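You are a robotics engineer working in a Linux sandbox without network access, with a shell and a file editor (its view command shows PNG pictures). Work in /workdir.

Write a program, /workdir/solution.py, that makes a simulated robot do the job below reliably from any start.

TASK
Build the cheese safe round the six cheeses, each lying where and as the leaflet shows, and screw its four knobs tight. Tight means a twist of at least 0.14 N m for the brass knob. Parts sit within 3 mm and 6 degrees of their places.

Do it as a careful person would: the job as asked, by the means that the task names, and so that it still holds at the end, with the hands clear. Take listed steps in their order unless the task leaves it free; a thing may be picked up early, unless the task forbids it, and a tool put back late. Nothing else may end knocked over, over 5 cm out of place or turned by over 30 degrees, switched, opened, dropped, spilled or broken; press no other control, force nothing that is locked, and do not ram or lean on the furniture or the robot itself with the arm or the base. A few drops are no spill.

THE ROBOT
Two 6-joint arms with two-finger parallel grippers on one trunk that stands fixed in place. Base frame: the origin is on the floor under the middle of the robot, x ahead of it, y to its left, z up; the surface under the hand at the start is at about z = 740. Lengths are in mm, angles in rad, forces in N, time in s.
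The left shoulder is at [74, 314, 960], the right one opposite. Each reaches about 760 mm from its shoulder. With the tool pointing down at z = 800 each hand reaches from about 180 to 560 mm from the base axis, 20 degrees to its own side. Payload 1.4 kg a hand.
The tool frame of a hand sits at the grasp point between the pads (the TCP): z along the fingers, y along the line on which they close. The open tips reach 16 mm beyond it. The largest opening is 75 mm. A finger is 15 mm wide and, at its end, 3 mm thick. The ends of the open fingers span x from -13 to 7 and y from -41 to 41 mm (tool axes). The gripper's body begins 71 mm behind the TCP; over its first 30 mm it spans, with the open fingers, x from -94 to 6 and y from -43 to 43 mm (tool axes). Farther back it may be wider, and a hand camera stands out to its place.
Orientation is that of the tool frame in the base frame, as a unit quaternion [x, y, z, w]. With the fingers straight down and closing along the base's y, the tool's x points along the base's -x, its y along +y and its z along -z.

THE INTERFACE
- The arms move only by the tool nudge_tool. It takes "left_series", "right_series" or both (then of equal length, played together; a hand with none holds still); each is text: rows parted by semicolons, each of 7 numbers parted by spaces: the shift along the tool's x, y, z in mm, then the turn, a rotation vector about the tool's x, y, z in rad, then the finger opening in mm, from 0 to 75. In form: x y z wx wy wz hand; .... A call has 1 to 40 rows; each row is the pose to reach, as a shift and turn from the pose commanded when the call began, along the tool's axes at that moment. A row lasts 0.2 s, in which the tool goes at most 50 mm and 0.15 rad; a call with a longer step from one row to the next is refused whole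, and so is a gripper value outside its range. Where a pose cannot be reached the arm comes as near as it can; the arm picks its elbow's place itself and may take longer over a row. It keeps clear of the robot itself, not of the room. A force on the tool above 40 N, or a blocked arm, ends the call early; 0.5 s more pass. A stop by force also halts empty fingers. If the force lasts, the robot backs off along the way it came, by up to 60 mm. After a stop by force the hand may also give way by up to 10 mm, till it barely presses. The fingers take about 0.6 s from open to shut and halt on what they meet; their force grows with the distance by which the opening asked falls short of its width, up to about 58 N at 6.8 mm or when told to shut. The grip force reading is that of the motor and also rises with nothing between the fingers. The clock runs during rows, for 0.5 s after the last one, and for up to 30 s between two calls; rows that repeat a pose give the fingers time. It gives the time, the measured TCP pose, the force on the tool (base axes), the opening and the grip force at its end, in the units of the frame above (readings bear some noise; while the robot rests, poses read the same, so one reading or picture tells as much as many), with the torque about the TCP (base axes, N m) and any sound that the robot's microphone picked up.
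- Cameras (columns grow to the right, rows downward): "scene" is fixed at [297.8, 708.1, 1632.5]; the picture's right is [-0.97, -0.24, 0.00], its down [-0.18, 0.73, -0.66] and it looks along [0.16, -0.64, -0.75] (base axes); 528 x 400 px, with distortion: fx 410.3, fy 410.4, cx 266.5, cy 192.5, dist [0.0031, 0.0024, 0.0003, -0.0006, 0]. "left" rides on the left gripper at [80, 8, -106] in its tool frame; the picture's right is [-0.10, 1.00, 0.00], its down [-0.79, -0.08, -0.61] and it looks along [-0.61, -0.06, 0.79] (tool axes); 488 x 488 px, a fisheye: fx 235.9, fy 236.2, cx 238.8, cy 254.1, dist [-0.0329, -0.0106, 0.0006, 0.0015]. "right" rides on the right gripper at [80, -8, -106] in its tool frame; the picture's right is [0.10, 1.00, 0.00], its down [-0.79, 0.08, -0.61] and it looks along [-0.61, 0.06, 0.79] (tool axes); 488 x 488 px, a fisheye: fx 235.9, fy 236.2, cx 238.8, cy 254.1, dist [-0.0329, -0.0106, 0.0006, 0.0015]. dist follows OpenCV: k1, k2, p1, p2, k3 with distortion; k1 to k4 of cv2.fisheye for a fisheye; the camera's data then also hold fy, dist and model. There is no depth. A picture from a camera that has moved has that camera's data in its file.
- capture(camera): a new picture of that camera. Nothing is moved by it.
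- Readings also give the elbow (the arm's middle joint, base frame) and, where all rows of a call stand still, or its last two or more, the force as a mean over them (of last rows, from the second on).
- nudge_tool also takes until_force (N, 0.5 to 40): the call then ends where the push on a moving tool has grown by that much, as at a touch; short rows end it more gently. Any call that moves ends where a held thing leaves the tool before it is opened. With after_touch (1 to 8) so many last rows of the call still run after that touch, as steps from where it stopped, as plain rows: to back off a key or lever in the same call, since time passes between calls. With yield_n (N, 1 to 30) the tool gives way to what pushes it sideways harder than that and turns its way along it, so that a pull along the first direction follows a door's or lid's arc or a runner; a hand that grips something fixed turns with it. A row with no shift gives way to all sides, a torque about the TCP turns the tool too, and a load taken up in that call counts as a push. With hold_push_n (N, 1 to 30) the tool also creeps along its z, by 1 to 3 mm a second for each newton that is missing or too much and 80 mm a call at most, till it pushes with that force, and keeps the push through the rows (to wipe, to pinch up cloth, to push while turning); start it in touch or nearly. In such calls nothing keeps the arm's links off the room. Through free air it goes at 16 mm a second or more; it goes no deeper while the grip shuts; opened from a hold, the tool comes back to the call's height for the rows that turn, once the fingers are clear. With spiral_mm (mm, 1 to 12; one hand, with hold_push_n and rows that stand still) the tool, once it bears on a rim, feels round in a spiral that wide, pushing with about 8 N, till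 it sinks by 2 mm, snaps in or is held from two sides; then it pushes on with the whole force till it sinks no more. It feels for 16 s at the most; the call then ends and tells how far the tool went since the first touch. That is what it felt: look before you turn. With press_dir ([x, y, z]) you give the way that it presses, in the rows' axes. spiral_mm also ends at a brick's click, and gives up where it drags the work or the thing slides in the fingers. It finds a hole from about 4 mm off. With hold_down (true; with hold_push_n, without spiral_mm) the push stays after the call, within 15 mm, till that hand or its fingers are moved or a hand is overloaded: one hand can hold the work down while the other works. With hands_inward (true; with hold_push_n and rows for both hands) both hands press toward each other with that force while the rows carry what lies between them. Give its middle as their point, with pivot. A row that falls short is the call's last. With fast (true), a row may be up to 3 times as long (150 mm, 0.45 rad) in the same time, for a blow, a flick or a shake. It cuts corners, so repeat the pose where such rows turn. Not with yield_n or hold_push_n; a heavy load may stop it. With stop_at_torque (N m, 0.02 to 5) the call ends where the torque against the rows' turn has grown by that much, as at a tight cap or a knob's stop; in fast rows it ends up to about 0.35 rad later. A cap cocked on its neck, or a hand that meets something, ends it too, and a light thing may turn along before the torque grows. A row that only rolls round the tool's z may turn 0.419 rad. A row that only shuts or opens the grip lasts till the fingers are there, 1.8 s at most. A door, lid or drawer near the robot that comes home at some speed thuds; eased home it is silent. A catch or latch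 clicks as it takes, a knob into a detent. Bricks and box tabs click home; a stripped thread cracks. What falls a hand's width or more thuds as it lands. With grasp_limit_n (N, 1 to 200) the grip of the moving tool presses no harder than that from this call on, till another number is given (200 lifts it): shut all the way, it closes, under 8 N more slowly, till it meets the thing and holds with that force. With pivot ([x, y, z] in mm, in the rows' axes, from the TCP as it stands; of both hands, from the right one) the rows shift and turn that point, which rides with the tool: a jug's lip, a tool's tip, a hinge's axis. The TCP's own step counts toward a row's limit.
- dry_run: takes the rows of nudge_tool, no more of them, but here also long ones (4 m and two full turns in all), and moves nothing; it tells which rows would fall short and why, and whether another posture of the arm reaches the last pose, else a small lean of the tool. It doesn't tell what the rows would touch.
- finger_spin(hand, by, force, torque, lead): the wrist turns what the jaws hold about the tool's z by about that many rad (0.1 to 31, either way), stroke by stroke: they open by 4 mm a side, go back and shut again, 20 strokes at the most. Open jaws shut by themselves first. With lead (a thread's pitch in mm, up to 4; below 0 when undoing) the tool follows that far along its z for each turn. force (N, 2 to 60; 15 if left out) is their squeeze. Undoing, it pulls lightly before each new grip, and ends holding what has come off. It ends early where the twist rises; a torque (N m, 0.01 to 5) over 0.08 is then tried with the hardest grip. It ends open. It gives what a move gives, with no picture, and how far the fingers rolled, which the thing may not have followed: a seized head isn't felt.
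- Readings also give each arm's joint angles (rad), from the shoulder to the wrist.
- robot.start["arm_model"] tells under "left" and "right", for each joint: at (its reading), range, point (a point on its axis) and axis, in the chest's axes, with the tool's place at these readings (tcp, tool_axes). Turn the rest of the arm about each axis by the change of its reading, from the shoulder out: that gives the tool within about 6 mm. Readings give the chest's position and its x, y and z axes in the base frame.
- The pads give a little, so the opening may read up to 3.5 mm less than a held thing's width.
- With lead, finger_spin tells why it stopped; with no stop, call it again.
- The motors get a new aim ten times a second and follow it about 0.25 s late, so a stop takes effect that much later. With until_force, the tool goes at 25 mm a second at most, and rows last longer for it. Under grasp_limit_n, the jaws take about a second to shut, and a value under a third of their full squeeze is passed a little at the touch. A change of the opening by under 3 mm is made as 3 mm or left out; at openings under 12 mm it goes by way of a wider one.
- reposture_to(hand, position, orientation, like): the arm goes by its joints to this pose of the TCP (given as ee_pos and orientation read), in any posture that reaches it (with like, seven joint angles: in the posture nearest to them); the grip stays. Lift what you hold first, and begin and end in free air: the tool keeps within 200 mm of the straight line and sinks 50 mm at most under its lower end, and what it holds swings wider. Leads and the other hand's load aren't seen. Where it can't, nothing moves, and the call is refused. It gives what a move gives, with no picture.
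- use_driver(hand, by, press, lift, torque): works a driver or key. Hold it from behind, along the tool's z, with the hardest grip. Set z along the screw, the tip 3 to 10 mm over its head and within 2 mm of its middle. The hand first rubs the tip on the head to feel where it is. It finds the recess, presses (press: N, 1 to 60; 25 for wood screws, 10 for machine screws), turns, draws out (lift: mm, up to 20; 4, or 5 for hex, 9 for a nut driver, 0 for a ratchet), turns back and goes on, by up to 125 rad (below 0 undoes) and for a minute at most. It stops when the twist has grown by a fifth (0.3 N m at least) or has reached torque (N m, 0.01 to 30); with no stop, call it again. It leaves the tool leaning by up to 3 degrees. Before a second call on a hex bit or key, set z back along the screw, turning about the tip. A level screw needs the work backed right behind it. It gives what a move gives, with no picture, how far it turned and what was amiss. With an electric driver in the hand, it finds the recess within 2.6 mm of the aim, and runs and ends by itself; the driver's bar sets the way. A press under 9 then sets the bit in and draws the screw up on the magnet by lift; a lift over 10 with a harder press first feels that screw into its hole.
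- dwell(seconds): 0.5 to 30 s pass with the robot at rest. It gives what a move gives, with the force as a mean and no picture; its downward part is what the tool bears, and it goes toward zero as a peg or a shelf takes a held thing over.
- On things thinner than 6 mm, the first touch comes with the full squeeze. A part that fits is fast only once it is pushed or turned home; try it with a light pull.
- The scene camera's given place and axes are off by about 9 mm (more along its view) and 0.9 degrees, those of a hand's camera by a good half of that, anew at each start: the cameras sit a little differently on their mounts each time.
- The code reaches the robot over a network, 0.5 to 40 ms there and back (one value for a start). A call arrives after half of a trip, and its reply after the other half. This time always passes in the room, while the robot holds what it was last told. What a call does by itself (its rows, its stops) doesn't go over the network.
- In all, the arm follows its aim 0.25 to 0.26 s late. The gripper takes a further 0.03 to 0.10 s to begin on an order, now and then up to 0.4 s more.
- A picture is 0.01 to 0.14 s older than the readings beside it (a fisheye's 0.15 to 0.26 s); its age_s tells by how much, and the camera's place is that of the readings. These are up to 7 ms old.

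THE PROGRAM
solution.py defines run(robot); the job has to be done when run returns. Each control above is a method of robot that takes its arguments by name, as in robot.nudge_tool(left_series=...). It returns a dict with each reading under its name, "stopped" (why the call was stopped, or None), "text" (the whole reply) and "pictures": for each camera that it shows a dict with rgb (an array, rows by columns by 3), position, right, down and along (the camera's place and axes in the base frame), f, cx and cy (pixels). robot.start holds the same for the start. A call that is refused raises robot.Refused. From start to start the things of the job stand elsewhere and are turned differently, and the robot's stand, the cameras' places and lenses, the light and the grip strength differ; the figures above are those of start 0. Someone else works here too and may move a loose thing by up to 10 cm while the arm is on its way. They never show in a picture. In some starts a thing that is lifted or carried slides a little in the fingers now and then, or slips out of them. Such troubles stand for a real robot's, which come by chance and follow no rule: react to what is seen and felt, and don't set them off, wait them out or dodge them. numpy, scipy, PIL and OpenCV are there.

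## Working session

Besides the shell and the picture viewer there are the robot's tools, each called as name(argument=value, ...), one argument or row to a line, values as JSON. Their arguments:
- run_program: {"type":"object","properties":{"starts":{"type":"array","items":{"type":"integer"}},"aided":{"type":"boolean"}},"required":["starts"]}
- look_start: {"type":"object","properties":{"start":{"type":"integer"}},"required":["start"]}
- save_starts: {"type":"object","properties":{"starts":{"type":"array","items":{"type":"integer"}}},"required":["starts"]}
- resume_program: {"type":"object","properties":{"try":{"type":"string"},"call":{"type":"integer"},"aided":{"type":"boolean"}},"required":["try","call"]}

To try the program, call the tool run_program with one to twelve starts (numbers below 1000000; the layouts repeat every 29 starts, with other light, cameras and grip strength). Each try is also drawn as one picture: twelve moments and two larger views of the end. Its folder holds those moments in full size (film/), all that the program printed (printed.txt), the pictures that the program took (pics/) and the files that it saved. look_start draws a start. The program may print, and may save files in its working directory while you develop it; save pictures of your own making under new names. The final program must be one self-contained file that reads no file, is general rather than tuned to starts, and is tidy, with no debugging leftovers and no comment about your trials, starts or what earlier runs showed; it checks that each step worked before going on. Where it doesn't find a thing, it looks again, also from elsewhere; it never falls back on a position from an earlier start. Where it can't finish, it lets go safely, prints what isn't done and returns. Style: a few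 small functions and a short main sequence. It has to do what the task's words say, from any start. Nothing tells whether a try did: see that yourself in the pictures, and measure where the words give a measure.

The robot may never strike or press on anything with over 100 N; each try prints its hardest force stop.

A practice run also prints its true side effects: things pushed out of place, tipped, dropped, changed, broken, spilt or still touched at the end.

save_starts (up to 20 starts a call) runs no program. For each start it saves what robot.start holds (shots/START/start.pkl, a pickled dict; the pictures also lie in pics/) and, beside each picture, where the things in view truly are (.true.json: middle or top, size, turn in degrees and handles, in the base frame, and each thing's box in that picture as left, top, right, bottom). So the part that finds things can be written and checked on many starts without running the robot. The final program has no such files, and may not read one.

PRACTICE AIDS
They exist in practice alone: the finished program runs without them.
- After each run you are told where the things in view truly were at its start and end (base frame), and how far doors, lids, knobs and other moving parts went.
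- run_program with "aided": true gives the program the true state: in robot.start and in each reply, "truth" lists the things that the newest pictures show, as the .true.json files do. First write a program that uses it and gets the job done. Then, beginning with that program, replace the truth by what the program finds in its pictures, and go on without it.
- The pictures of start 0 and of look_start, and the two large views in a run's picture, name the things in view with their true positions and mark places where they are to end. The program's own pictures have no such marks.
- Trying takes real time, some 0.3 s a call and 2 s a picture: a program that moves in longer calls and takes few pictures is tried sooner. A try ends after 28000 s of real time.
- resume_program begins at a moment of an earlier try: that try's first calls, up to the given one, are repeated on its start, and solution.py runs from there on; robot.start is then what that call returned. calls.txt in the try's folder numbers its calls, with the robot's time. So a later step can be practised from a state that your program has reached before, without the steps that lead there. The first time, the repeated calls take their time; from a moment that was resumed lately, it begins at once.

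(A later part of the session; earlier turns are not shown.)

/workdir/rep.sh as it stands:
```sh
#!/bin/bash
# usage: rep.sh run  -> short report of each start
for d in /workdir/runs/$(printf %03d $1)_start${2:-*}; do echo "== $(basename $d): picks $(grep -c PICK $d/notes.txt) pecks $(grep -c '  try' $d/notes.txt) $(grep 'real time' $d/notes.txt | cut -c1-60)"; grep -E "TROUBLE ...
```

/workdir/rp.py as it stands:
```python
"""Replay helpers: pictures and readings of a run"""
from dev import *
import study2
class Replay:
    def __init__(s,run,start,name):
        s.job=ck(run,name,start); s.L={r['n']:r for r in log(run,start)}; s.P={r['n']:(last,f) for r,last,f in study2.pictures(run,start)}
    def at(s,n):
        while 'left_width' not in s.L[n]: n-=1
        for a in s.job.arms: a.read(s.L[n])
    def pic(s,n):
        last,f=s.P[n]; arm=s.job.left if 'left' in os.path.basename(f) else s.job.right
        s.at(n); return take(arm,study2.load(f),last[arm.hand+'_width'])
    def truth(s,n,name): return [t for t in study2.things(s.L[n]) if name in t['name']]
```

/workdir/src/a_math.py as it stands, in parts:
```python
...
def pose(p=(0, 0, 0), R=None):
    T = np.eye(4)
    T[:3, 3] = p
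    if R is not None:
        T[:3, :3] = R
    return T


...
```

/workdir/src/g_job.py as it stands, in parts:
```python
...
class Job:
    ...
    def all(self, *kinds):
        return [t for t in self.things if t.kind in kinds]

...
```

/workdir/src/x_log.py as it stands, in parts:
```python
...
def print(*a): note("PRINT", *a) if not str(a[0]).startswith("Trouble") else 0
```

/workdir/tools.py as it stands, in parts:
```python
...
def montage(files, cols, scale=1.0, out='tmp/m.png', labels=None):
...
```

run_program(
  starts=[1,2,3,4,6,7,8,9,10,11,14,21],
  aided=true,
)

```text
start 1: the program ran to its end; ended at 2054 s after 1083 calls; force stops 0; side effects: none; picture: runs/044_start1/film.png
truly, at the start (base frame, mm): marble base middle [575.0, -81.0, 752.0], turned -179.0 degrees; grooved post middle [405.0, 282.0, 820.0], turned 105.0 degrees; grooved post middle [419.0, 234.0, 820.0], turned 105.0 degrees; grooved post middle [432.0, 186.0, 820.0], turned 105.0 degrees; grooved post middle [445.0, 138.0, 820.0], turned 105.0 degrees; short gauze panel middle [591.0, 199.0, 800.0], turned -93.0 degrees; short gauze panel middle [629.0, 197.0, 800.0], turned -93.0 degrees; long gauze panel middle [667.0, 195.0, 800.0], turned -93.0 degrees; long gauze panel middle [705.0, 193.0, 800.0], turned -93.0 degrees; slatted shelf middle [356.0, -467.0, 768.0], turned 93.0 degrees; wooden roof middle [540.0, -345.0, 758.0], turned -96.0 degrees; round white cheese middle [384.0, -103.0, 757.0], turned 70.0 degrees; pyramid cheese middle [285.0, -211.0, 759.0], turned 158.0 degrees; round yellow cheese middle [272.0, -326.0, 753.0], turned 0.0 degrees; heart cheese middle [394.0, -295.0, 752.0], turned 76.0 degrees; log cheese middle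 [393.0, -206.0, 754.0], turned 165.0 degrees
truly, at the end (base frame, mm): marble base middle [393.0, -45.0, 752.0], turned -176.0 degrees; grooved post middle [288.0, 23.0, 822.0], turned -90.0 degrees; grooved post middle [298.0, -126.0, 822.0], turned 1.0 degrees; grooved post middle [497.0, -113.0, 822.0], turned 90.0 degrees; short gauze panel middle [293.0, -51.0, 818.0], turned -86.0 degrees; short gauze panel middle [492.0, -39.0, 818.0], turned -86.0 degrees; long gauze panel middle [388.0, 29.0, 818.0], turned 4.0 degrees; long gauze panel middle [398.0, -120.0, 818.0], turned 4.0 degrees; slatted shelf middle [393.0, -45.0, 792.0], turned -176.0 degrees; wooden roof middle [393.0, -45.0, 892.0], turned 4.0 degrees; round white cheese middle [341.0, -49.0, 781.0], turned 137.0 degrees; pyramid cheese middle [391.0, -46.0, 783.0], turned 94.0 degrees; round yellow cheese middle [444.0, -41.0, 777.0], turned 91.0 degrees; heart cheese middle [341.0, -48.0, 832.0], turned 4.0 degrees; log cheese middle [394.0, -46.0, 834.0], turned -176.0 degrees; brass knob middle [288.0, 23.0, 895.0], turned 30.0 degrees

start 2: the program ran to its end; ended at 1957 s after 981 calls; force stops 0; side effects: none; picture: runs/044_start2/film.png
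truly, at the start (base frame, mm): marble base middle [487.0, -132.0, 752.0], turned -86.0 degrees; grooved post middle [359.0, 326.0, 820.0], turned 80.0 degrees; grooved post middle [351.0, 277.0, 820.0], turned 80.0 degrees; grooved post middle [342.0, 228.0, 820.0], turned 80.0 degrees; grooved post middle [333.0, 179.0, 820.0], turned 80.0 degrees; short gauze panel middle [456.0, 126.0, 800.0], turned -73.0 degrees; short gauze panel middle [492.0, 137.0, 800.0], turned -73.0 degrees; long gauze panel middle [529.0, 148.0, 800.0], turned -73.0 degrees; long gauze panel middle [565.0, 159.0, 800.0], turned -73.0 degrees; slatted shelf middle [302.0, -459.0, 768.0], turned -94.0 degrees; wooden roof middle [490.0, -430.0, 758.0], turned -88.0 degrees; round white cheese middle [309.0, 16.0, 757.0], turned -102.0 degrees; pyramid cheese middle [335.0, -152.0, 759.0], turned -4.0 degrees; round yellow cheese middle [291.0, -65.0, 753.0], turned 67.0 degrees; heart cheese middle [336.0, -297.0, 752.0], turned 168.0 degrees; log cheese middle [241.0, 391.0, 754.0], turned -128.0 degrees
truly, at the end (base frame, mm): marble base middle [353.0, -113.0, 752.0], turned -75.0 degrees; grooved post middle [254.0, -36.0, 822.0], turned -79.0 degrees; grooved post middle [307.0, -229.0, 822.0], turned 12.0 degrees; grooved post middle [451.0, -190.0, 822.0], turned 101.0 degrees; short gauze panel middle [379.0, -210.0, 818.0], turned -164.0 degrees; long gauze panel middle [280.0, -132.0, 818.0], turned -74.0 degrees; long gauze panel middle [426.0, -94.0, 818.0], turned -74.0 degrees; slatted shelf middle [353.0, -112.0, 792.0], turned 105.0 degrees; wooden roof middle [353.0, -114.0, 892.0], turned -75.0 degrees; round white cheese middle [367.0, -164.0, 781.0], turned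 -121.0 degrees; brass knob middle [451.0, -190.0, 895.0], turned -151.0 degrees; brass knob middle [307.0, -229.0, 895.0], turned 57.0 degrees; brass knob middle [399.0, 3.0, 895.0], turned -171.0 degrees; brass knob middle [254.0, -36.0, 895.0], turned 114.0 degrees; post holder middle [346.0, 252.0, 751.0], turned -100.0 degrees

start 3: the program ran to its end; ended at 2594 s after 838 calls; force stops 0; side effects: safe post on the floor; picture: runs/044_start3/film.png
truly, at the start (base frame, mm): marble base middle [638.0, -130.0, 752.0], turned -96.0 degrees; grooved post middle [490.0, 291.0, 820.0], turned 93.0 degrees; grooved post middle [493.0, 241.0, 820.0], turned 93.0 degrees; grooved post middle [496.0, 191.0, 820.0], turned 93.0 degrees; grooved post middle [499.0, 141.0, 820.0], turned 93.0 degrees; short gauze panel middle [604.0, 169.0, 800.0], turned -106.0 degrees; short gauze panel middle [641.0, 158.0, 800.0], turned -106.0 degrees; long gauze panel middle [677.0, 148.0, 800.0], turned -106.0 degrees; long gauze panel middle [714.0, 138.0, 800.0], turned -106.0 degrees; slatted shelf middle [381.0, -524.0, 768.0], turned -94.0 degrees; wooden roof middle [558.0, -453.0, 758.0], turned -89.0 degrees; round white cheese middle [473.0, -145.0, 757.0], turned -133.0 degrees; pyramid cheese middle [415.0, -353.0, 759.0], turned -98.0 degrees; round yellow cheese middle [373.0, -46.0, 753.0], turned 14.0 degrees; heart cheese middle [344.0, -380.0, 752.0], turned 5.0 degrees; log cheese middle [341.0, 325.0, 754.0], turned -20.0 degrees
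truly, at the end (base frame, mm): marble base middle [397.0, -42.0, 752.0], turned -90.0 degrees; grooved post middle [344.0, 166.0, 13.0], turned -5.0 degrees; grooved post middle [471.0, 58.0, 822.0], turned -179.0 degrees; grooved post middle [472.0, -142.0, 822.0], turned 90.0 degrees; grooved post middle [322.0, -141.0, 822.0], turned 1.0 degrees; short gauze panel middle [641.0, 158.0, 800.0], turned -106.0 degrees; long gauze panel middle [677.0, 148.0, 800.0], turned -106.0 degrees; long gauze panel middle [714.0, 138.0, 800.0], turned -106.0 degrees; slatted shelf middle [397.0, -41.0, 792.0], turned 90.0 degrees; wooden roof middle [618.0, -151.0, 758.0], turned -90.0 degrees; round white cheese middle [397.0, -94.0, 781.0], turned -52.0 degrees; pyramid cheese middle [394.0, -42.0, 783.0], turned -90.0 degrees; round yellow cheese middle [397.0, 11.0, 777.0], turned -15.0 degrees; heart cheese middle [396.0, -94.0, 832.0], turned 90.0 degrees; log cheese middle [397.0, -42.0, 834.0], turned -90.0 degrees; square cheese middle [395.0, 10.0, 832.0], turned 91.0 degrees

start 4: the program ran to its end; ended at 2204 s after 1132 calls; force stops 0; side effects: none; picture: runs/044_start4/film.png
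truly, at the start (base frame, mm): marble base middle [536.0, -66.0, 752.0], turned -101.0 degrees; grooved post middle [313.0, 281.0, 820.0], turned 94.0 degrees; grooved post middle [317.0, 231.0, 820.0], turned 94.0 degrees; grooved post middle [321.0, 181.0, 820.0], turned 94.0 degrees; grooved post middle [324.0, 131.0, 820.0], turned 94.0 degrees; short gauze panel middle [427.0, 208.0, 800.0], turned -88.0 degrees; short gauze panel middle [465.0, 209.0, 800.0], turned -88.0 degrees; long gauze panel middle [503.0, 211.0, 800.0], turned -88.0 degrees; long gauze panel middle [541.0, 212.0, 800.0], turned -88.0 degrees; slatted shelf middle [271.0, -498.0, 768.0], turned -85.0 degrees; wooden roof middle [469.0, -409.0, 758.0], turned 102.0 degrees; round white cheese middle [226.0, -122.0, 757.0], turned 34.0 degrees; pyramid cheese middle [304.0, -183.0, 759.0], turned -97.0 degrees; round yellow cheese middle [232.0, -304.0, 753.0], turned -138.0 degrees; heart cheese middle [230.0, 48.0, 752.0], turned 86.0 degrees; log cheese middle [448.0, 419.0, 754.0], turned -39.0 degrees
truly, at the end (base frame, mm): marble base middle [344.0, -77.0, 752.0], turned -91.0 degrees; grooved post middle [271.0, 25.0, 822.0], turned -95.0 degrees; grooved post middle [416.0, -179.0, 822.0], turned 85.0 degrees; grooved post middle [266.0, -176.0, 822.0], turned -5.0 degrees; short gauze panel middle [341.0, -177.0, 818.0], turned 179.0 degrees; long gauze panel middle [269.0, -76.0, 818.0], turned -91.0 degrees; long gauze panel middle [419.0, -79.0, 818.0], turned -91.0 degrees; slatted shelf middle [344.0, -79.0, 792.0], turned 89.0 degrees; wooden roof middle [344.0, -79.0, 892.0], turned 88.0 degrees; round white cheese middle [344.0, -130.0, 781.0], turned 64.0 degrees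; heart cheese middle [342.0, -130.0, 832.0], turned 89.0 degrees; brass knob middle [271.0, 25.0, 895.0], turned -66.0 degrees; brass knob middle [416.0, -179.0, 895.0], turned 61.0 degrees; brass knob middle [421.0, 21.0, 895.0], turned 10.0 degrees; post holder middle [319.0, 206.0, 751.0], turned -86.0 degrees; panel holder middle [484.0, 210.0, 750.0], turned -88.0 degrees

start 6: the program ran to its end; ended at 2233 s after 1146 calls; force stops 0; side effects: none; picture: runs/044_start6/film.png
truly, at the start (base frame, mm): marble base middle [652.0, -94.0, 752.0], turned -169.0 degrees; grooved post middle [444.0, 314.0, 820.0], turned 90.0 degrees; grooved post middle [443.0, 264.0, 820.0], turned 90.0 degrees; grooved post middle [443.0, 214.0, 820.0], turned 90.0 degrees; grooved post middle [443.0, 164.0, 820.0], turned 90.0 degrees; short gauze panel middle [587.0, 205.0, 800.0], turned -102.0 degrees; short gauze panel middle [624.0, 197.0, 800.0], turned -102.0 degrees; long gauze panel middle [661.0, 189.0, 800.0], turned -102.0 degrees; long gauze panel middle [699.0, 181.0, 800.0], turned -102.0 degrees; slatted shelf middle [400.0, -484.0, 768.0], turned 77.0 degrees; wooden roof middle [606.0, -394.0, 758.0], turned -89.0 degrees; round white cheese middle [307.0, 208.0, 757.0], turned 67.0 degrees; pyramid cheese middle [343.0, -303.0, 759.0], turned 43.0 degrees; round yellow cheese middle [453.0, -327.0, 753.0], turned -179.0 degrees; heart cheese middle [468.0, -213.0, 752.0], turned 175.0 degrees; log cheese middle [378.0, -166.0, 754.0], turned -158.0 degrees
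truly, at the end (base frame, mm): marble base middle [395.0, -38.0, 752.0], turned -91.0 degrees; grooved post middle [321.0, 63.0, 822.0], turned -94.0 degrees; grooved post middle [318.0, -137.0, 822.0], turned -4.0 degrees; grooved post middle [468.0, -139.0, 822.0], turned 88.0 degrees; short gauze panel middle [393.0, -138.0, 818.0], turned 0.0 degrees; short gauze panel middle [396.0, 62.0, 818.0], turned 0.0 degrees; long gauze panel middle [320.0, -37.0, 818.0], turned -91.0 degrees; long gauze panel middle [470.0, -39.0, 818.0], turned -90.0 degrees; slatted shelf middle [394.0, -38.0, 792.0], turned -91.0 degrees; wooden roof middle [394.0, -38.0, 892.0], turned -91.0 degrees; round white cheese middle [394.0, -90.0, 781.0], turned -82.0 degrees; pyramid cheese middle [394.0, -38.0, 783.0], turned 0.0 degrees; round yellow cheese middle [394.0, 15.0, 777.0], turned -32.0 degrees; heart cheese middle [393.0, -90.0, 832.0], turned 90.0 degrees; brass knob middle [318.0, -137.0, 895.0], turned -22.0 degrees; brass knob middle [468.0, -139.0, 895.0], turned 97.0 degrees

start 7: the program ran to its end; ended at 2251 s after 1185 calls; force stops 0; side effects: none; picture: runs/044_start7/film.png
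truly, at the start (base frame, mm): marble base middle [636.0, -79.0, 752.0], turned 167.0 degrees; grooved post middle [413.0, 292.0, 820.0], turned 96.0 degrees; grooved post middle [418.0, 243.0, 820.0], turned 96.0 degrees; grooved post middle [423.0, 193.0, 820.0], turned 96.0 degrees; grooved post middle [428.0, 143.0, 820.0], turned 96.0 degrees; short gauze panel middle [647.0, 159.0, 800.0], turned -73.0 degrees; short gauze panel middle [683.0, 170.0, 800.0], turned -73.0 degrees; long gauze panel middle [720.0, 182.0, 800.0], turned -73.0 degrees; long gauze panel middle [756.0, 193.0, 800.0], turned -73.0 degrees; slatted shelf middle [397.0, -473.0, 768.0], turned -77.0 degrees; wooden roof middle [595.0, -425.0, 758.0], turned -94.0 degrees; round white cheese middle [336.0, 207.0, 757.0], turned -56.0 degrees; pyramid cheese middle [443.0, -190.0, 759.0], turned -162.0 degrees; round yellow cheese middle [297.0, -139.0, 753.0], turned 31.0 degrees; heart cheese middle [335.0, -230.0, 752.0], turned 165.0 degrees; log cheese middle [424.0, 56.0, 754.0], turned -133.0 degrees
truly, at the end (base frame, mm): marble base middle [414.0, -40.0, 752.0], turned -180.0 degrees; grooved post middle [314.0, 35.0, 822.0], turned -94.0 degrees; grooved post middle [514.0, 34.0, 822.0], turned 179.0 degrees; grooved post middle [314.0, -115.0, 822.0], turned -3.0 degrees; grooved post middle [514.0, -115.0, 822.0], turned 86.0 degrees; short gauze panel middle [314.0, -40.0, 818.0], turned -90.0 degrees; short gauze panel middle [514.0, -41.0, 818.0], turned -90.0 degrees; long gauze panel middle [414.0, 35.0, 818.0], turned 0.0 degrees; long gauze panel middle [414.0, -115.0, 818.0], turned 0.0 degrees; slatted shelf middle [414.0, -40.0, 792.0], turned 0.0 degrees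; wooden roof middle [413.0, -41.0, 892.0], turned 0.0 degrees; round white cheese middle [465.0, -40.0, 781.0], turned 38.0 degrees; pyramid cheese middle [413.0, -41.0, 783.0], turned -180.0 degrees; round yellow cheese middle [362.0, -40.0, 777.0], turned -179.0 degrees; heart cheese middle [466.0, -41.0, 832.0], turned -180.0 degrees; log cheese middle [415.0, -40.0, 834.0], turned -180.0 degrees

start 8: the program ran to its end; ended at 420 s after 142 calls; force stops 0; side effects: none; picture: runs/044_start8/film.png
truly, at the start (base frame, mm): marble base middle [489.0, -76.0, 752.0], turned -89.0 degrees; grooved post middle [318.0, 302.0, 820.0], turned 99.0 degrees; grooved post middle [326.0, 252.0, 820.0], turned 99.0 degrees; grooved post middle [334.0, 203.0, 820.0], turned 99.0 degrees; grooved post middle [342.0, 154.0, 820.0], turned 99.0 degrees; short gauze panel middle [448.0, 201.0, 800.0], turned -103.0 degrees; short gauze panel middle [485.0, 192.0, 800.0], turned -103.0 degrees; long gauze panel middle [522.0, 184.0, 800.0], turned -103.0 degrees; long gauze panel middle [559.0, 175.0, 800.0], turned -103.0 degrees; slatted shelf middle [271.0, -467.0, 768.0], turned -82.0 degrees; wooden roof middle [465.0, -390.0, 758.0], turned -81.0 degrees; round white cheese middle [236.0, -65.0, 757.0], turned 138.0 degrees; pyramid cheese middle [346.0, -184.0, 759.0], turned -124.0 degrees; round yellow cheese middle [264.0, -206.0, 753.0], turned -42.0 degrees; heart cheese middle [233.0, -318.0, 752.0], turned -71.0 degrees; log cheese middle [268.0, 57.0, 754.0], turned -128.0 degrees
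truly, at the end (base frame, mm): marble base middle [489.0, -76.0, 752.0], turned -89.0 degrees; grooved post middle [318.0, 302.0, 820.0], turned 99.0 degrees; grooved post middle [326.0, 252.0, 820.0], turned 99.0 degrees; grooved post middle [334.0, 203.0, 820.0], turned 99.0 degrees; grooved post middle [342.0, 154.0, 820.0], turned 99.0 degrees; short gauze panel middle [448.0, 201.0, 800.0], turned -103.0 degrees; short gauze panel middle [485.0, 192.0, 800.0], turned -103.0 degrees; long gauze panel middle [522.0, 184.0, 800.0], turned -103.0 degrees; long gauze panel middle [559.0, 175.0, 800.0], turned -103.0 degrees; slatted shelf middle [271.0, -467.0, 768.0], turned -82.0 degrees; wooden roof middle [465.0, -390.0, 758.0], turned -81.0 degrees; round white cheese middle [399.0, -374.0, 767.0], turned 19.0 degrees; pyramid cheese middle [346.0, -184.0, 759.0], turned -124.0 degrees; round yellow cheese middle [264.0, -206.0, 753.0], turned -42.0 degrees; heart cheese middle [233.0, -318.0, 752.0], turned -71.0 degrees; log cheese middle [268.0, 57.0, 754.0], turned -128.0 degrees

start 9: the program ran to its end; ended at 2206 s after 1178 calls; force stops 0; side effects: none; picture: runs/044_start9/film.png
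truly, at the start (base frame, mm): marble base middle [549.0, -197.0, 752.0], turned -90.0 degrees; grooved post middle [475.0, 151.0, 820.0], turned 93.0 degrees; grooved post middle [478.0, 101.0, 820.0], turned 93.0 degrees; grooved post middle [480.0, 51.0, 820.0], turned 93.0 degrees; grooved post middle [483.0, 1.0, 820.0], turned 93.0 degrees; short gauze panel middle [598.0, 104.0, 800.0], turned -93.0 degrees; short gauze panel middle [636.0, 103.0, 800.0], turned -93.0 degrees; long gauze panel middle [674.0, 101.0, 800.0], turned -93.0 degrees; long gauze panel middle [712.0, 99.0, 800.0], turned -93.0 degrees; slatted shelf middle [411.0, -508.0, 768.0], turned -105.0 degrees; wooden roof middle [602.0, -458.0, 758.0], turned -93.0 degrees; round white cheese middle [731.0, -90.0, 757.0], turned 62.0 degrees; pyramid cheese middle [329.0, -118.0, 759.0], turned -72.0 degrees; round yellow cheese middle [335.0, -256.0, 753.0], turned 132.0 degrees; heart cheese middle [408.0, -252.0, 752.0], turned -85.0 degrees; log cheese middle [356.0, 46.0, 754.0], turned -93.0 degrees
truly, at the end (base frame, mm): marble base middle [434.0, -190.0, 752.0], turned -91.0 degrees; grooved post middle [361.0, -89.0, 822.0], turned -95.0 degrees; grooved post middle [357.0, -289.0, 822.0], turned -5.0 degrees; grooved post middle [506.0, -292.0, 822.0], turned 85.0 degrees; grooved post middle [511.0, -92.0, 822.0], turned 175.0 degrees; short gauze panel middle [432.0, -290.0, 818.0], turned 179.0 degrees; short gauze panel middle [436.0, -90.0, 818.0], turned -1.0 degrees; long gauze panel middle [359.0, -188.0, 818.0], turned -91.0 degrees; long gauze panel middle [509.0, -192.0, 818.0], turned 89.0 degrees; slatted shelf middle [434.0, -190.0, 792.0], turned 89.0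 degrees; wooden roof middle [433.0, -191.0, 892.0], turned -91.0 degrees; round white cheese middle [432.0, -243.0, 781.0], turned -163.0 degrees; round yellow cheese middle [434.0, -138.0, 777.0], turned -80.0 degrees; heart cheese middle [432.0, -241.0, 832.0], turned 90.0 degrees; brass knob middle [511.0, -92.0, 895.0], turned 88.0 degrees; brass knob middle [506.0, -292.0, 895.0], turned 102.0 degrees

start 10: the program ran to its end; ended at 2361 s after 1176 calls; force stops 0; side effects: none; picture: runs/044_start10/film.png
truly, at the start (base frame, mm): marble base middle [678.0, -27.0, 752.0], turned 82.0 degrees; grooved post middle [441.0, 386.0, 820.0], turned 78.0 degrees; grooved post middle [430.0, 337.0, 820.0], turned 78.0 degrees; grooved post middle [420.0, 288.0, 820.0], turned 78.0 degrees; grooved post middle [410.0, 239.0, 820.0], turned 78.0 degrees; short gauze panel middle [516.0, 241.0, 800.0], turned -91.0 degrees; short gauze panel middle [554.0, 241.0, 800.0], turned -91.0 degrees; long gauze panel middle [592.0, 240.0, 800.0], turned -91.0 degrees; long gauze panel middle [630.0, 240.0, 800.0], turned -91.0 degrees; slatted shelf middle [370.0, -295.0, 768.0], turned -88.0 degrees; wooden roof middle [555.0, -361.0, 758.0], turned -96.0 degrees; round white cheese middle [721.0, 181.0, 757.0], turned -145.0 degrees; pyramid cheese middle [512.0, 48.0, 759.0], turned -173.0 degrees; round yellow cheese middle [479.0, -149.0, 753.0], turned -31.0 degrees; heart cheese middle [354.0, -39.0, 752.0], turned 140.0 degrees; log cheese middle [501.0, -74.0, 754.0], turned -68.0 degrees
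truly, at the end (base frame, mm): marble base middle [408.0, -22.0, 752.0], turned 74.0 degrees; grooved post middle [364.0, 94.0, 822.0], turned -110.0 degrees; grooved post middle [452.0, -139.0, 822.0], turned 70.0 degrees; grooved post middle [308.0, -97.0, 822.0], turned -18.0 degrees; short gauze panel middle [380.0, -118.0, 818.0], turned -16.0 degrees; short gauze panel middle [436.0, 74.0, 818.0], turned -16.0 degrees; long gauze panel middle [336.0, -1.0, 818.0], turned -106.0 degrees; slatted shelf middle [407.0, -23.0, 792.0], turned 74.0 degrees; wooden roof middle [409.0, -22.0, 892.0], turned -106.0 degrees; round white cheese middle [392.0, -73.0, 781.0], turned 115.0 degrees; brass knob middle [364.0, 94.0, 895.0], turned 51.0 degrees; brass knob middle [508.0, 53.0, 895.0], turned 36.0 degrees; brass knob middle [452.0, -139.0, 895.0], turned -59.0 degrees; post holder middle [425.0, 313.0, 751.0], turned -102.0 degrees

start 11: the program ran to its end; ended at 2041 s after 1021 calls; force stops 0; side effects: none; picture: runs/044_start11/film.png
truly, at the start (base frame, mm): marble base middle [551.0, -46.0, 752.0], turned -90.0 degrees; grooved post middle [347.0, 387.0, 820.0], turned 102.0 degrees; grooved post middle [357.0, 338.0, 820.0], turned 102.0 degrees; grooved post middle [367.0, 289.0, 820.0], turned 102.0 degrees; grooved post middle [377.0, 240.0, 820.0], turned 102.0 degrees; short gauze panel middle [460.0, 313.0, 800.0], turned -88.0 degrees; short gauze panel middle [498.0, 314.0, 800.0], turned -88.0 degrees; long gauze panel middle [536.0, 315.0, 800.0], turned -88.0 degrees; long gauze panel middle [574.0, 316.0, 800.0], turned -88.0 degrees; slatted shelf middle [322.0, -365.0, 768.0], turned -85.0 degrees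; wooden roof middle [540.0, -310.0, 758.0], turned 1.0 degrees; round white cheese middle [688.0, 140.0, 757.0], turned 98.0 degrees; pyramid cheese middle [388.0, 168.0, 759.0], turned -173.0 degrees; round yellow cheese middle [379.0, 52.0, 753.0], turned 154.0 degrees; heart cheese middle [389.0, -173.0, 752.0], turned 18.0 degrees; log cheese middle [261.0, 405.0, 754.0], turned -153.0 degrees
truly, at the end (base frame, mm): marble base middle [344.0, 35.0, 752.0], turned -89.0 degrees; grooved post middle [267.0, 133.0, 822.0], turned -92.0 degrees; grooved post middle [420.0, -63.0, 823.0], turned 89.0 degrees; grooved post middle [271.0, -67.0, 823.0], turned -2.0 degrees; short gauze panel middle [345.0, -66.0, 818.0], turned 2.0 degrees; short gauze panel middle [341.0, 135.0, 818.0], turned 2.0 degrees; slatted shelf middle [344.0, 35.0, 792.0], turned 91.0 degrees; wooden roof middle [343.0, 35.0, 893.0], turned 91.0 degrees; round white cheese middle [345.0, -18.0, 781.0], turned -1.0 degrees; heart cheese middle [344.0, -18.0, 832.0], turned 91.0 degrees; brass knob middle [417.0, 136.0, 895.0], turned -168.0 degrees; brass knob middle [267.0, 133.0, 895.0], turned -61.0 degrees; brass knob middle [420.0, -63.0, 895.0], turned -42.0 degrees; post holder middle [362.0, 313.0, 751.0], turned -78.0 degrees; panel holder middle [519.0, 315.0, 750.0], turned -88.0 degrees

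start 14: the program ran to its end; ended at 320 s after 113 calls; force stops 0; side effects: none; picture: runs/044_start14/film.png
truly, at the start (base frame, mm): marble base middle [599.0, -31.0, 752.0], turned -101.0 degrees; grooved post middle [298.0, 289.0, 820.0], turned 85.0 degrees; grooved post middle [294.0, 239.0, 820.0], turned 85.0 degrees; grooved post middle [290.0, 189.0, 820.0], turned 85.0 degrees; grooved post middle [286.0, 139.0, 820.0], turned 85.0 degrees; short gauze panel middle [409.0, 248.0, 800.0], turned -96.0 degrees; short gauze panel middle [447.0, 244.0, 800.0], turned -96.0 degrees; long gauze panel middle [485.0, 239.0, 800.0], turned -96.0 degrees; long gauze panel middle [523.0, 235.0, 800.0], turned -96.0 degrees; slatted shelf middle [248.0, -358.0, 768.0], turned -89.0 degrees; wooden roof middle [435.0, -424.0, 758.0], turned 81.0 degrees; round white cheese middle [277.0, -212.0, 757.0], turned 110.0 degrees; pyramid cheese middle [359.0, -240.0, 759.0], turned -110.0 degrees; round yellow cheese middle [419.0, 27.0, 753.0], turned 61.0 degrees; heart cheese middle [302.0, -126.0, 752.0], turned -40.0 degrees; log cheese middle [186.0, 32.0, 754.0], turned -125.0 degrees
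truly, at the end (base frame, mm): marble base middle [599.0, -31.0, 752.0], turned -101.0 degrees; grooved post middle [298.0, 289.0, 820.0], turned 85.0 degrees; grooved post middle [294.0, 239.0, 820.0], turned 85.0 degrees; grooved post middle [290.0, 189.0, 820.0], turned 85.0 degrees; grooved post middle [286.0, 139.0, 820.0], turned 85.0 degrees; short gauze panel middle [409.0, 248.0, 800.0], turned -96.0 degrees; short gauze panel middle [447.0, 244.0, 800.0], turned -96.0 degrees; long gauze panel middle [485.0, 239.0, 800.0], turned -96.0 degrees; long gauze panel middle [523.0, 235.0, 800.0], turned -96.0 degrees; slatted shelf middle [248.0, -358.0, 768.0], turned -89.0 degrees; wooden roof middle [435.0, -424.0, 758.0], turned 81.0 degrees; round white cheese middle [277.0, -212.0, 757.0], turned 110.0 degrees; pyramid cheese middle [359.0, -240.0, 759.0], turned -110.0 degrees; round yellow cheese middle [419.0, 27.0, 753.0], turned 61.0 degrees; heart cheese middle [302.0, -126.0, 752.0], turned -40.0 degrees; log cheese middle [186.0, 32.0, 754.0], turned -125.0 degrees

start 21: the program ran to its end; ended at 1668 s after 647 calls; force stops 0; side effects: none; picture: runs/044_start21/film.png
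truly, at the start (base frame, mm): marble base middle [545.0, -170.0, 752.0], turned -172.0 degrees; grooved post middle [431.0, 256.0, 820.0], turned 99.0 degrees; grooved post middle [438.0, 206.0, 820.0], turned 99.0 degrees; grooved post middle [446.0, 157.0, 820.0], turned 99.0 degrees; grooved post middle [453.0, 108.0, 820.0], turned 99.0 degrees; short gauze panel middle [616.0, 138.0, 800.0], turned -121.0 degrees; short gauze panel middle [648.0, 118.0, 800.0], turned -121.0 degrees; long gauze panel middle [681.0, 99.0, 800.0], turned -121.0 degrees; long gauze panel middle [714.0, 79.0, 800.0], turned -121.0 degrees; slatted shelf middle [378.0, -499.0, 768.0], turned -76.0 degrees; wooden roof middle [580.0, -476.0, 758.0], turned -89.0 degrees; round white cheese middle [357.0, -43.0, 757.0], turned -100.0 degrees; pyramid cheese middle [366.0, -224.0, 759.0], turned 173.0 degrees; round yellow cheese middle [316.0, -337.0, 753.0], turned 11.0 degrees; heart cheese middle [399.0, -329.0, 752.0], turned -99.0 degrees; log cheese middle [472.0, 44.0, 754.0], turned 91.0 degrees
truly, at the end (base frame, mm): marble base middle [409.0, -137.0, 752.0], turned -179.0 degrees; grooved post middle [508.0, -60.0, 822.0], turned -178.0 degrees; grooved post middle [307.0, -63.0, 822.0], turned -89.0 degrees; grooved post middle [311.0, -214.0, 822.0], turned 2.0 degrees; grooved post middle [511.0, -209.0, 822.0], turned 92.0 degrees; short gauze panel middle [616.0, 138.0, 800.0], turned -121.0 degrees; short gauze panel middle [648.0, 118.0, 800.0], turned -121.0 degrees; long gauze panel middle [681.0, 99.0, 800.0], turned -121.0 degrees; long gauze panel middle [714.0, 79.0, 800.0], turned -121.0 degrees; slatted shelf middle [410.0, -137.0, 792.0], turned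 1.0 degrees; wooden roof middle [580.0, -476.0, 758.0], turned -89.0 degrees; round white cheese middle [357.0, -137.0, 781.0], turned -39.0 degrees; pyramid cheese middle [408.0, -137.0, 783.0], turned 91.0 degrees; round yellow cheese middle [460.0, -134.0, 777.0], turned 13.0 degrees; heart cheese middle [358.0, -138.0, 832.0], turned 2.0 degrees; log cheese middle [411.0, -138.0, 834.0], turned -178.0 degrees
```

```bash
cd /workdir && N=16 W=125 ./rep.sh 44
```

```text
== 044_start1: picks 25 pecks 22 [1083  2054] real time 4512.21 cpu 303.29 MB 245
[ 135   267] !! stopped in row 5 (right hand): the held thing left the tool; the commanded pose is now the measured one []
[ 137   268] PRINT The base stopped short: stopped in row 5 (right hand): the held thing left the tool; the commanded pose is
[ 830  1451] !! stopped in row 19 (right hand): the torque grew by the amount asked; the commanded pose is now the measured o
[ 910  1645] !! stopped in row 9 (left hand): the torque grew by the amount asked; the commanded pose is now the measured one
[ 966  1803] !! stopped in row 18 (left hand): the torque grew by the amount asked; the commanded pose is now the measured on
[1046  1990] !! stopped in row 10 (right hand): the torque grew by the amount asked; the commanded pose is now the measured o
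[1082  2048] ALL DONE
== 044_start10: picks 33 pecks 15 [1176  2361] real time 4914.62 cpu 366.57 MB 247
[  97   214] !! stopped in row 11 (right hand): the held thing left the tool; the commanded pose is now the measured one []
[  98   215] TROUBLE stopped in row 11 (right hand): the held thing left the tool; the commanded pose is now the measured one
[ 103   223] SEARCH knob [ 521. -206.  740.]  [ 516.3 -166.5  740.    -0.1    0.     4.8] 0.08
[ 109   244] SEARCH knob [ 516. -166.  751.] close [ 504.2 -166.5  750.9    4.2   89.7   -4.3] 89.79
[ 111   260] TROUBLE the yellow is not where it should be
[ 115   270] SEARCH yellow [ 475. -148.  740.]  [ 465.8 -156.3  740.     0.1   -0.     1.5] 0.07
[ 121   289] SEARCH yellow [ 466. -156.  753.] close [ 466.  -156.1  740.     0.    -0.     1.9] 0.03
[ 146   342] SEARCH knob [400. -28. 740.]  [395.1 -29.6 740.2   0.    0.   -4. ] 0.04
[ 153   371] SEARCH knob [395. -30. 751.] close [395.3 -30.7 740.1  -0.    0.   -1.9] 0.03
[ 992  1843] !! stopped in row 11 (left hand): the torque grew by the amount asked; the commanded pose is now the measured on
[1049  2008] !! stopped in row 12 (right hand): the torque grew by the amount asked; the commanded pose is now the measured o
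[1106  2169] !! stopped in row 19 (right hand): the torque grew by the amount asked; the commanded pose is now the measured o
[1163  2338] !! stopped in row 11 (left hand): the torque grew by the amount asked; the commanded pose is now the measured on
[1175  2355] ALL DONE
== 044_start11: picks 27 pecks 15 [1021  2041] real time 4439.44 cpu 349.95 MB 249
[ 825  1508] !! stopped in row 12 (right hand): the torque grew by the amount asked; the commanded pose is now the measured o
[ 882  1676] !! stopped in row 13 (left hand): the torque grew by the amount asked; the commanded pose is now the measured on
[ 939  1842] !! stopped in row 13 (left hand): the torque grew by the amount asked; the commanded pose is now the measured on
[ 996  1998] !! stopped in row 19 (right hand): the torque grew by the amount asked; the commanded pose is now the measured o
[1008  2018] !! stopped in row 2 (right hand): the torque grew by the amount asked; the commanded pose is now the measured on
[1020  2032] ALL DONE
== 044_start14: picks 0 pecks 0 [ 113   320] real time 872.82 cpu 118.36 MB 244
[  27    51] MISSING ['log', 'knob']
[  31    90] SEARCH log [ 270. -100.  740.]  [ 558.6 -288.2  740.     0.     0.    10.8] 0.0
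[  37   108] SEARCH log [ 559. -288.  754.] close
[  41   119] SEARCH log [ 480. -100.  740.]  [ 554.9 -345.   740.     0.     0.   149.9] 0.0
[  47   134] SEARCH log [ 555. -345.  754.] close
[  51   145] SEARCH log [270. 150. 740.] 
[  55   162] SEARCH log [ 270. -350.  740.]  [ 569.8 -272.7  740.    -0.    -0.    98. ] 0.05
[  61   176] SEARCH log [ 570. -273.  754.] close
[  66   193] SEARCH log [480. 150. 740.]  [598.5 -35.3 821.8   3.7  -1.4  89.1] 3.58
[  73   211] SEARCH log [599. -36. 836.] close
[  77   221] SEARCH log [ 480. -350.  740.] 
[  81   230] SEARCH log [ 680. -100.  740.]  [ 559.4 -283.2  740.    -0.    -0.     4.5] 0.01
[  87   246] SEARCH log [ 559. -283.  754.] close
[  92   261] SEARCH log [680. 150. 740.] 
[  92   261] SEARCH log [ 680. -350.  740.] 
[  96   274] SEARCH log [270. 400. 740.]  [598.8 -31.6 819.8   5.4   4.   82.9] 6.12
== 044_start2: picks 26 pecks 21 [ 981  1957] real time 4352.29 cpu 290.77 MB 246
[ 793  1434] !! stopped in row 13 (right hand): the torque grew by the amount asked; the commanded pose is now the measured o
[ 850  1594] !! stopped in row 18 (right hand): the torque grew by the amount asked; the commanded pose is now the measured o
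[ 911  1764] !! stopped in row 16 (left hand): the torque grew by the amount asked; the commanded pose is now the measured on
[ 968  1930] !! stopped in row 12 (right hand): the torque grew by the amount asked; the commanded pose is now the measured o
[ 980  1946] ALL DONE
== 044_start21: picks 17 pecks 6 [ 647  1668] real time 3146.22 cpu 697.84 MB 245
[  29    85] TROUBLE the pyramid is not where it should be
[  33    94] SEARCH pyramid [ 361. -222.  740.]  [ 352.9 -171.7  739.9    0.     0.1   77.6] 0.08
[  39   117] SEARCH pyramid [ 353. -172.  759.] close [ 350.3 -172.   740.    -0.    -0.    78.5] 0.02
[ 473   859] TROUBLE the short is out of reach
[ 478   882] TROUBLE the short is out of reach
[ 482   900] TROUBLE the short is out of reach
[ 486   918] TROUBLE the short is out of reach
[ 490   938] TROUBLE the short is out of reach
[ 494   956] TROUBLE the short is out of reach
[ 498   975] TROUBLE the short is out of reach
[ 502   994] TROUBLE the short is out of reach
[ 506  1013] TROUBLE the short is out of reach
[ 510  1032] TROUBLE the short is out of reach
[ 514  1051] TROUBLE the short is out of reach
[ 518  1071] TROUBLE the short is out of reach
[ 522  1090] TROUBLE the short is out of reach
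== 044_start3: picks 20 pecks 7 [ 838  2594] real time 4524.61 cpu 1232.13 MB 285
[ 137   266] !! None ["left hand out of reach, approached as far as the arm can: row 6 (row 6: the arm would meet the robot's
[ 139   268] PRINT The base stopped short: a pose was out of reach
[ 499   920] !! stopped in row 26 (left hand): the held thing left the tool; the commanded pose is now the measured one []
[ 500   921] trouble stopped in row 26 (left hand): the held thing left the tool; the commanded pose is now the measured one
[ 501   922] TROUBLE stopped in row 26 (left hand): the held thing left the tool; the commanded pose is now the measured one
[ 505   929] SEARCH post [330. 108. 740.] 
[ 509   953] SEARCH post [486. 292. 762.]  [266.2  80.5 754.    9.1  84.5 146.4] 59.98
[ 515   985] SEARCH post [277. 130. 783.] close
[ 519  1023] SEARCH post [270. 150. 740.] 
[ 523  1050] SEARCH post [480. 150. 740.] 
[ 527  1078] SEARCH post [ 270. -100.  740.] 
[ 532  1110] SEARCH post [ 480. -100.  740.]  [ 601.8 -323.4  755.1   -0.    -0.1  123.2] 0.04
[ 538  1140] SEARCH post [ 602. -323.  814.] close
[ 543  1169] SEARCH post [270. 400. 740.]  [293.4 520.8 753.    0.4  90.1  -0.2] 90.08
[ 549  1202] SEARCH post [352. 520. 753.] close
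[ 553  1229] SEARCH post [480. 400. 740.]  [321.3  59.5 767.    7.3  -6.4 -83.5] 8.89
== 044_start4: picks 30 pecks 30 [1132  2204] real time 4847.53 cpu 373.25 MB 247
[  30    90] !! None ["right hand out of reach, approached as far as the arm can: row 4 (row 4: the arm would meet the robot'
[  31    90] TROUBLE a pose was out of reach
[  35   112] !! None ["left hand out of reach, approached as far as the arm can: row 5 (row 5: the arm would meet the robot's
[  36   113] TROUBLE a pose was out of reach
[  78   196] TROUBLE the square is not where it should be
[  82   205] SEARCH square [350. -99. 740.]  [263.9 -70.8 740.1   0.1  -0.   20.9] 0.08
[  88   226] SEARCH square [264. -71. 752.] close [264.3 -68.6 740.1   0.1  -0.1  21.3] 0.1
[ 937  1673] !! stopped in row 12 (right hand): the torque grew by the amount asked; the commanded pose is now the measured o
[ 994  1841] !! stopped in row 11 (left hand): the torque grew by the amount asked; the commanded pose is now the measured on
[1051  2006] !! stopped in row 3 (right hand): the torque grew by the amount asked; the commanded pose is now the measured on
[1119  2183] !! stopped in row 3 (left hand): the torque grew by the amount asked; the commanded pose is now the measured one
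[1131  2198] ALL DONE
== 044_start6: picks 27 pecks 16 [1146  2233] real time 4777.41 cpu 370.0 MB 271
[ 119   250] !! stopped in row 7 (right hand): the held thing left the tool; the commanded pose is now the measured one []
[ 120   251] TROUBLE stopped in row 7 (right hand): the held thing left the tool; the commanded pose is now the measured one
[ 125   260] SEARCH heart [ 474. -337.  740.]  [ 467.3 -246.5  740.    -0.1   -0.   158.4] 0.05
[ 131   283] SEARCH heart [ 467. -246.  752.] close [ 465.9 -247.3  740.    -0.1   -0.   158.2] 0.07
[ 163   350] !! None ["left hand out of reach, approached as far as the arm can: row 5 (row 5: the arm would meet the robot's
[ 165   352] PRINT The base stopped short: a pose was out of reach
[ 576  1067] !! stopped in row 6 (left hand): the held thing left the tool; the commanded pose is now the measured one []
[ 577  1067] PRINT The panel rack stopped short: stopped in row 6 (left hand): the held thing left the tool; the commanded po
[ 916  1649] !! stopped in row 13 (left hand): the torque grew by the amount asked; the commanded pose is now the measured on
[ 977  1817] !! stopped in row 9 (right hand): the torque grew by the amount asked; the commanded pose is now the measured on
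[1034  1978] !! stopped in row 12 (right hand): the torque grew by the amount asked; the commanded pose is now the measured o
[1106  2163] !! stopped in row 12 (left hand): the torque grew by the amount asked; the commanded pose is now the measured on
[1145  2226] ALL DONE
== 044_start7: picks 27 pecks 16 [1185  2251] real time 5034.08 cpu 382.95 MB 265
[ 178   347] !! None ["left hand out of reach, approached as far as the arm can: row 6 (row 6: the arm would meet the robot's
[ 180   348] PRINT The base stopped short: a pose was out of reach
[ 906  1608] !! stopped in row 13 (right hand): the torque grew by the amount asked; the commanded pose is now the measured o
[ 994  1812] !! stopped in row 11 (left hand): the torque grew by the amount asked; the commanded pose is now the measured on
[1006  1830] !! stopped in row 2 (left hand): the torque grew by the amount asked; the commanded pose is now the measured one
[1090  2018] !! stopped in row 11 (right hand): the torque grew by the amount asked; the commanded pose is now the measured o
[1147  2184] !! stopped in row 12 (left hand): the torque grew by the amount asked; the commanded pose is now the measured on
[1184  2245] ALL DONE
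== 044_start8: picks 1 pecks 0 [ 142   420] real time 1162.28 cpu 187.21 MB 253
[  37   102] !! stopped in row 25 (right hand): the held thing left the tool; the commanded pose is now the measured one []
[  38   103] TROUBLE stopped in row 25 (right hand): the held thing left the tool; the commanded pose is now the measured one
[  43   110] SEARCH white [ 415. -436.  750.] 
[  48   132] SEARCH white [233. -63. 740.]  [ 413.9 -436.5  818.2   -9.     3.  -132.2] 7.48
[  55   154] SEARCH white [ 416. -436.  835.] close
[  59   166] SEARCH white [ 480. -350.  740.] 
[  63   180] SEARCH white [ 270. -350.  740.] 
[  67   190] SEARCH white [ 680. -350.  740.] 
[  71   200] SEARCH white [ 480. -100.  740.]  [ 610.  -308.9  740.     0.     0.    -0.4] 0.02
[  77   216] SEARCH white [ 610. -309.  757.] close
[  81   229] SEARCH white [ 270. -100.  740.] 
[  85   239] SEARCH white [ 680. -100.  740.] 
[  90   254] SEARCH white [480. 150. 740.]  [ 411.7 -437.7  820.3   -4.3    4.6 -133.2] 4.96
[  97   276] SEARCH white [ 413. -438.  837.] close
[ 101   288] SEARCH white [270. 150. 740.] 
[ 106   304] SEARCH white [680. 150. 740.]  [529.1  50.  787.   67.8  70.1 -67.9] 89.91
== 044_start9: picks 29 pecks 17 [1178  2206] real time 4919.17 cpu 305.59 MB 271
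[ 135   272] !! None ["left hand out of reach, approached as far as the arm can: row 6 (row 6: the arm would meet the robot's
[ 137   273] PRINT The base stopped short: a pose was out of reach
[ 181   356] trouble the white has slid too far in the fingers
[ 184   359] trouble the white has slid too far in the fingers
[ 185   361] TROUBLE the white has slid too far in the fingers
[ 875  1527] !! stopped in row 19 (right hand): the torque grew by the amount asked; the commanded pose is now the measured o
[ 932  1691] !! stopped in row 11 (right hand): the torque grew by the amount asked; the commanded pose is now the measured o
[ 989  1852] !! stopped in row 13 (right hand): the torque grew by the amount asked; the commanded pose is now the measured o
[1065  2033] !! stopped in row 10 (right hand): the torque grew by the amount asked; the commanded pose is now the measured o
[1077  2050] !! stopped in row 2 (right hand): the torque grew by the amount asked; the commanded pose is now the measured on
[1089  2066] !! stopped in row 2 (right hand): the torque grew by the amount asked; the commanded pose is now the measured on
[1101  2083] !! stopped in row 2 (right hand): the torque grew by the amount asked; the commanded pose is now the measured on
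[1113  2098] !! stopped in row 2 (right hand): the torque grew by the amount asked; the commanded pose is now the measured on
[1125  2114] !! stopped in row 2 (right hand): the torque grew by the amount asked; the commanded pose is now the measured on
[1137  2130] !! stopped in row 2 (right hand): the torque grew by the amount asked; the commanded pose is now the measured on
[1177  2198] ALL DONE
```

```bash
cd /workdir && export OMP_NUM_THREADS=1 && grep offers runs/044_start8/notes.txt | sed -n '6,9p' | sed 's/array//g; s/np.float64//g' | cut -c1-300; cat > tmp/t1.py <<'E'
import sys; sys.path.insert(0,'/workdir')
from rp import *
R=Replay(44,8,'look43'); ns=[n for n in R.P if 38<n<=55]; print(ns)
montage([cv2.resize(R.pic(n).raw[::-1,::-1,::-1],(400,400)) for n in ns],4,labels=ns)
E
python tmp/t1.py
```

```text
[  27    50]   offers []
[  43   110]   offers [('white', (0.31), ([ 613., -384.,  740.]), 0, -1), ('white', (0.33), ([ 593., -261.,  763.]), 90, 111), ('white', (0.29), ([ 619., -253.,  740.]), 0, -3), ('white', (0.29), ([ 626., -279.,  740.]), 0, 1), ('white', (0.29), ([ 628., -251.,  763.]), 90, -168)]
[  48   132]   offers [('white', (0.42), ([ 414., -436.,  818.]), 7, -132), ('white', (0.27), ([160.,  35., 763.]), 90, 6), ('white', (0.26), ([177.,  47., 740.]), 0, -1), ('white', (0.26), ([ 404., -425.,  750.]), 0, -129), ('white', (0.24), ([179.,  31., 740.]), 0, -1)]
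[  55   154]   offers [('white', (0.21), ([ 488., -128.,  763.]), 7, 91), ('white', (0.17), ([231., -65., 739.]), 7, 0), ('white', (0.1), ([ 415., -438.,  820.]), 10, -131), ('white', (0.09), ([ 415., -437.,  818.]), 10, -131), ('white', (0.12), ([ 426., -438.,  750.]), 0, -126)]
[41, 43, 46, 48, 51, 53, 55]
```

View /workdir/tmp/m.png

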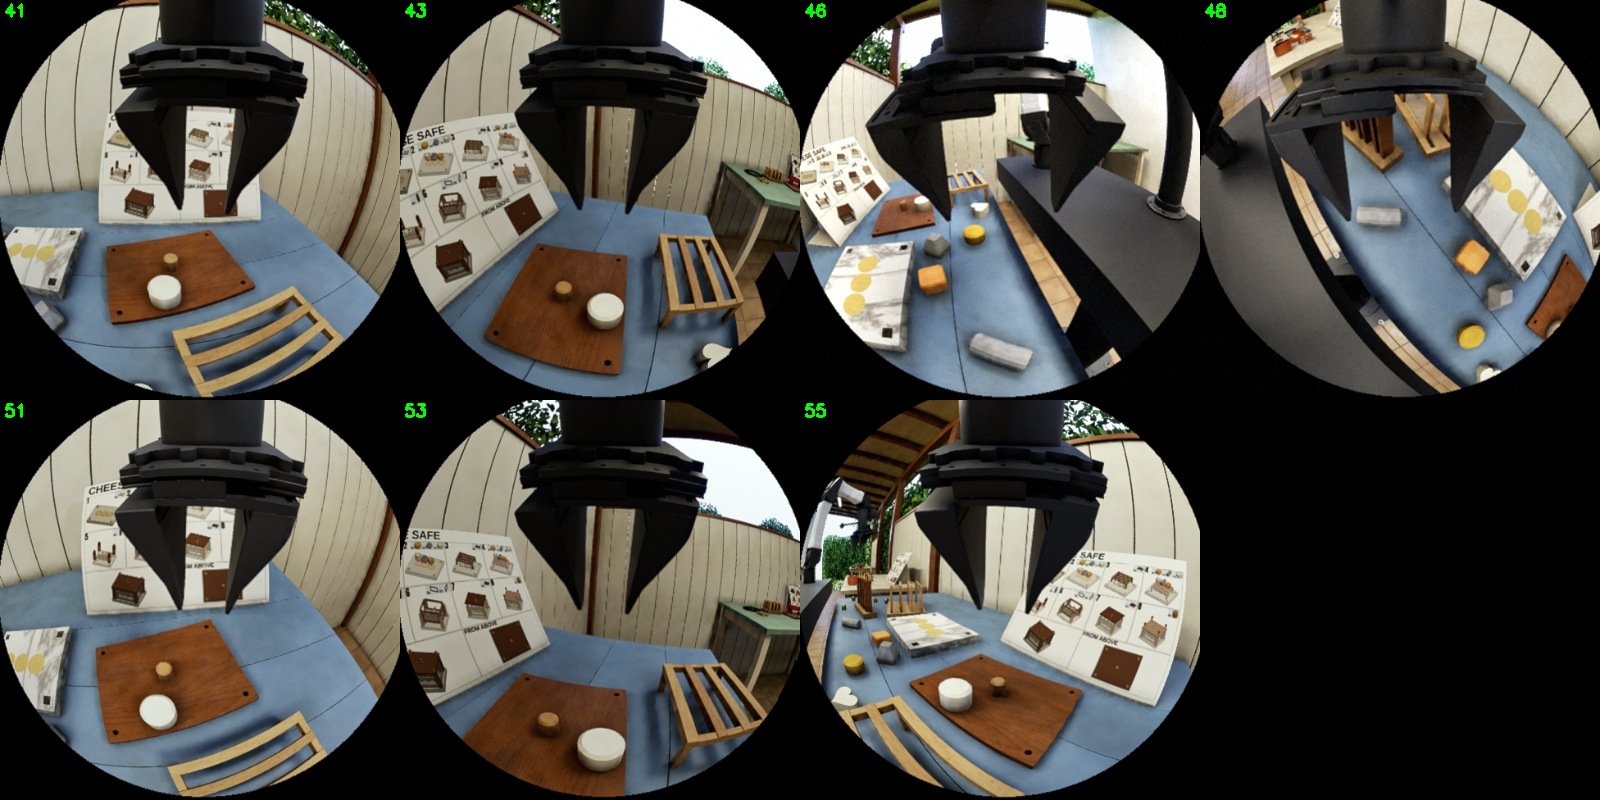

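```bash
cd /workdir && export OMP_NUM_THREADS=1 && cat > tmp/t1.py <<'E'
import sys; sys.path.insert(0,'/workdir')
from rp import *
R=Replay(44,14,'look31'); ns=[n for n in R.P if n in (7,18,20,29,31,49,51,16)]; print(list(R.P)[:30])
montage([cv2.resize((255*(R.pic(n).raw[::-1,::-1,::-1]/255)**.7).astype(np.uint8),(400,400)) for n in ns],4,labels=ns)
print([(t.kind,t.pose()[:2,3].round()) for t in R.job.all('knob','square')])
print({tuple(t['centre']) for n in R.P for t in R.truth(n,'knob')})
E
python tmp/t1.py
```

```text
[3, 5, 7, 9, 11, 13, 16, 18, 20, 22, 24, 26, 29, 31, 33, 35, 37, 39, 41, 43, 45, 47, 49, 51, 53, 55, 57, 59, 61, 64]
[('square', array([277.,  32.])), ('knob', array([469., 431.])), ('knob', array([ 414., -130.])), ('knob', array([254., -30.])), ('knob', array([351., 599.]))]
set()
```

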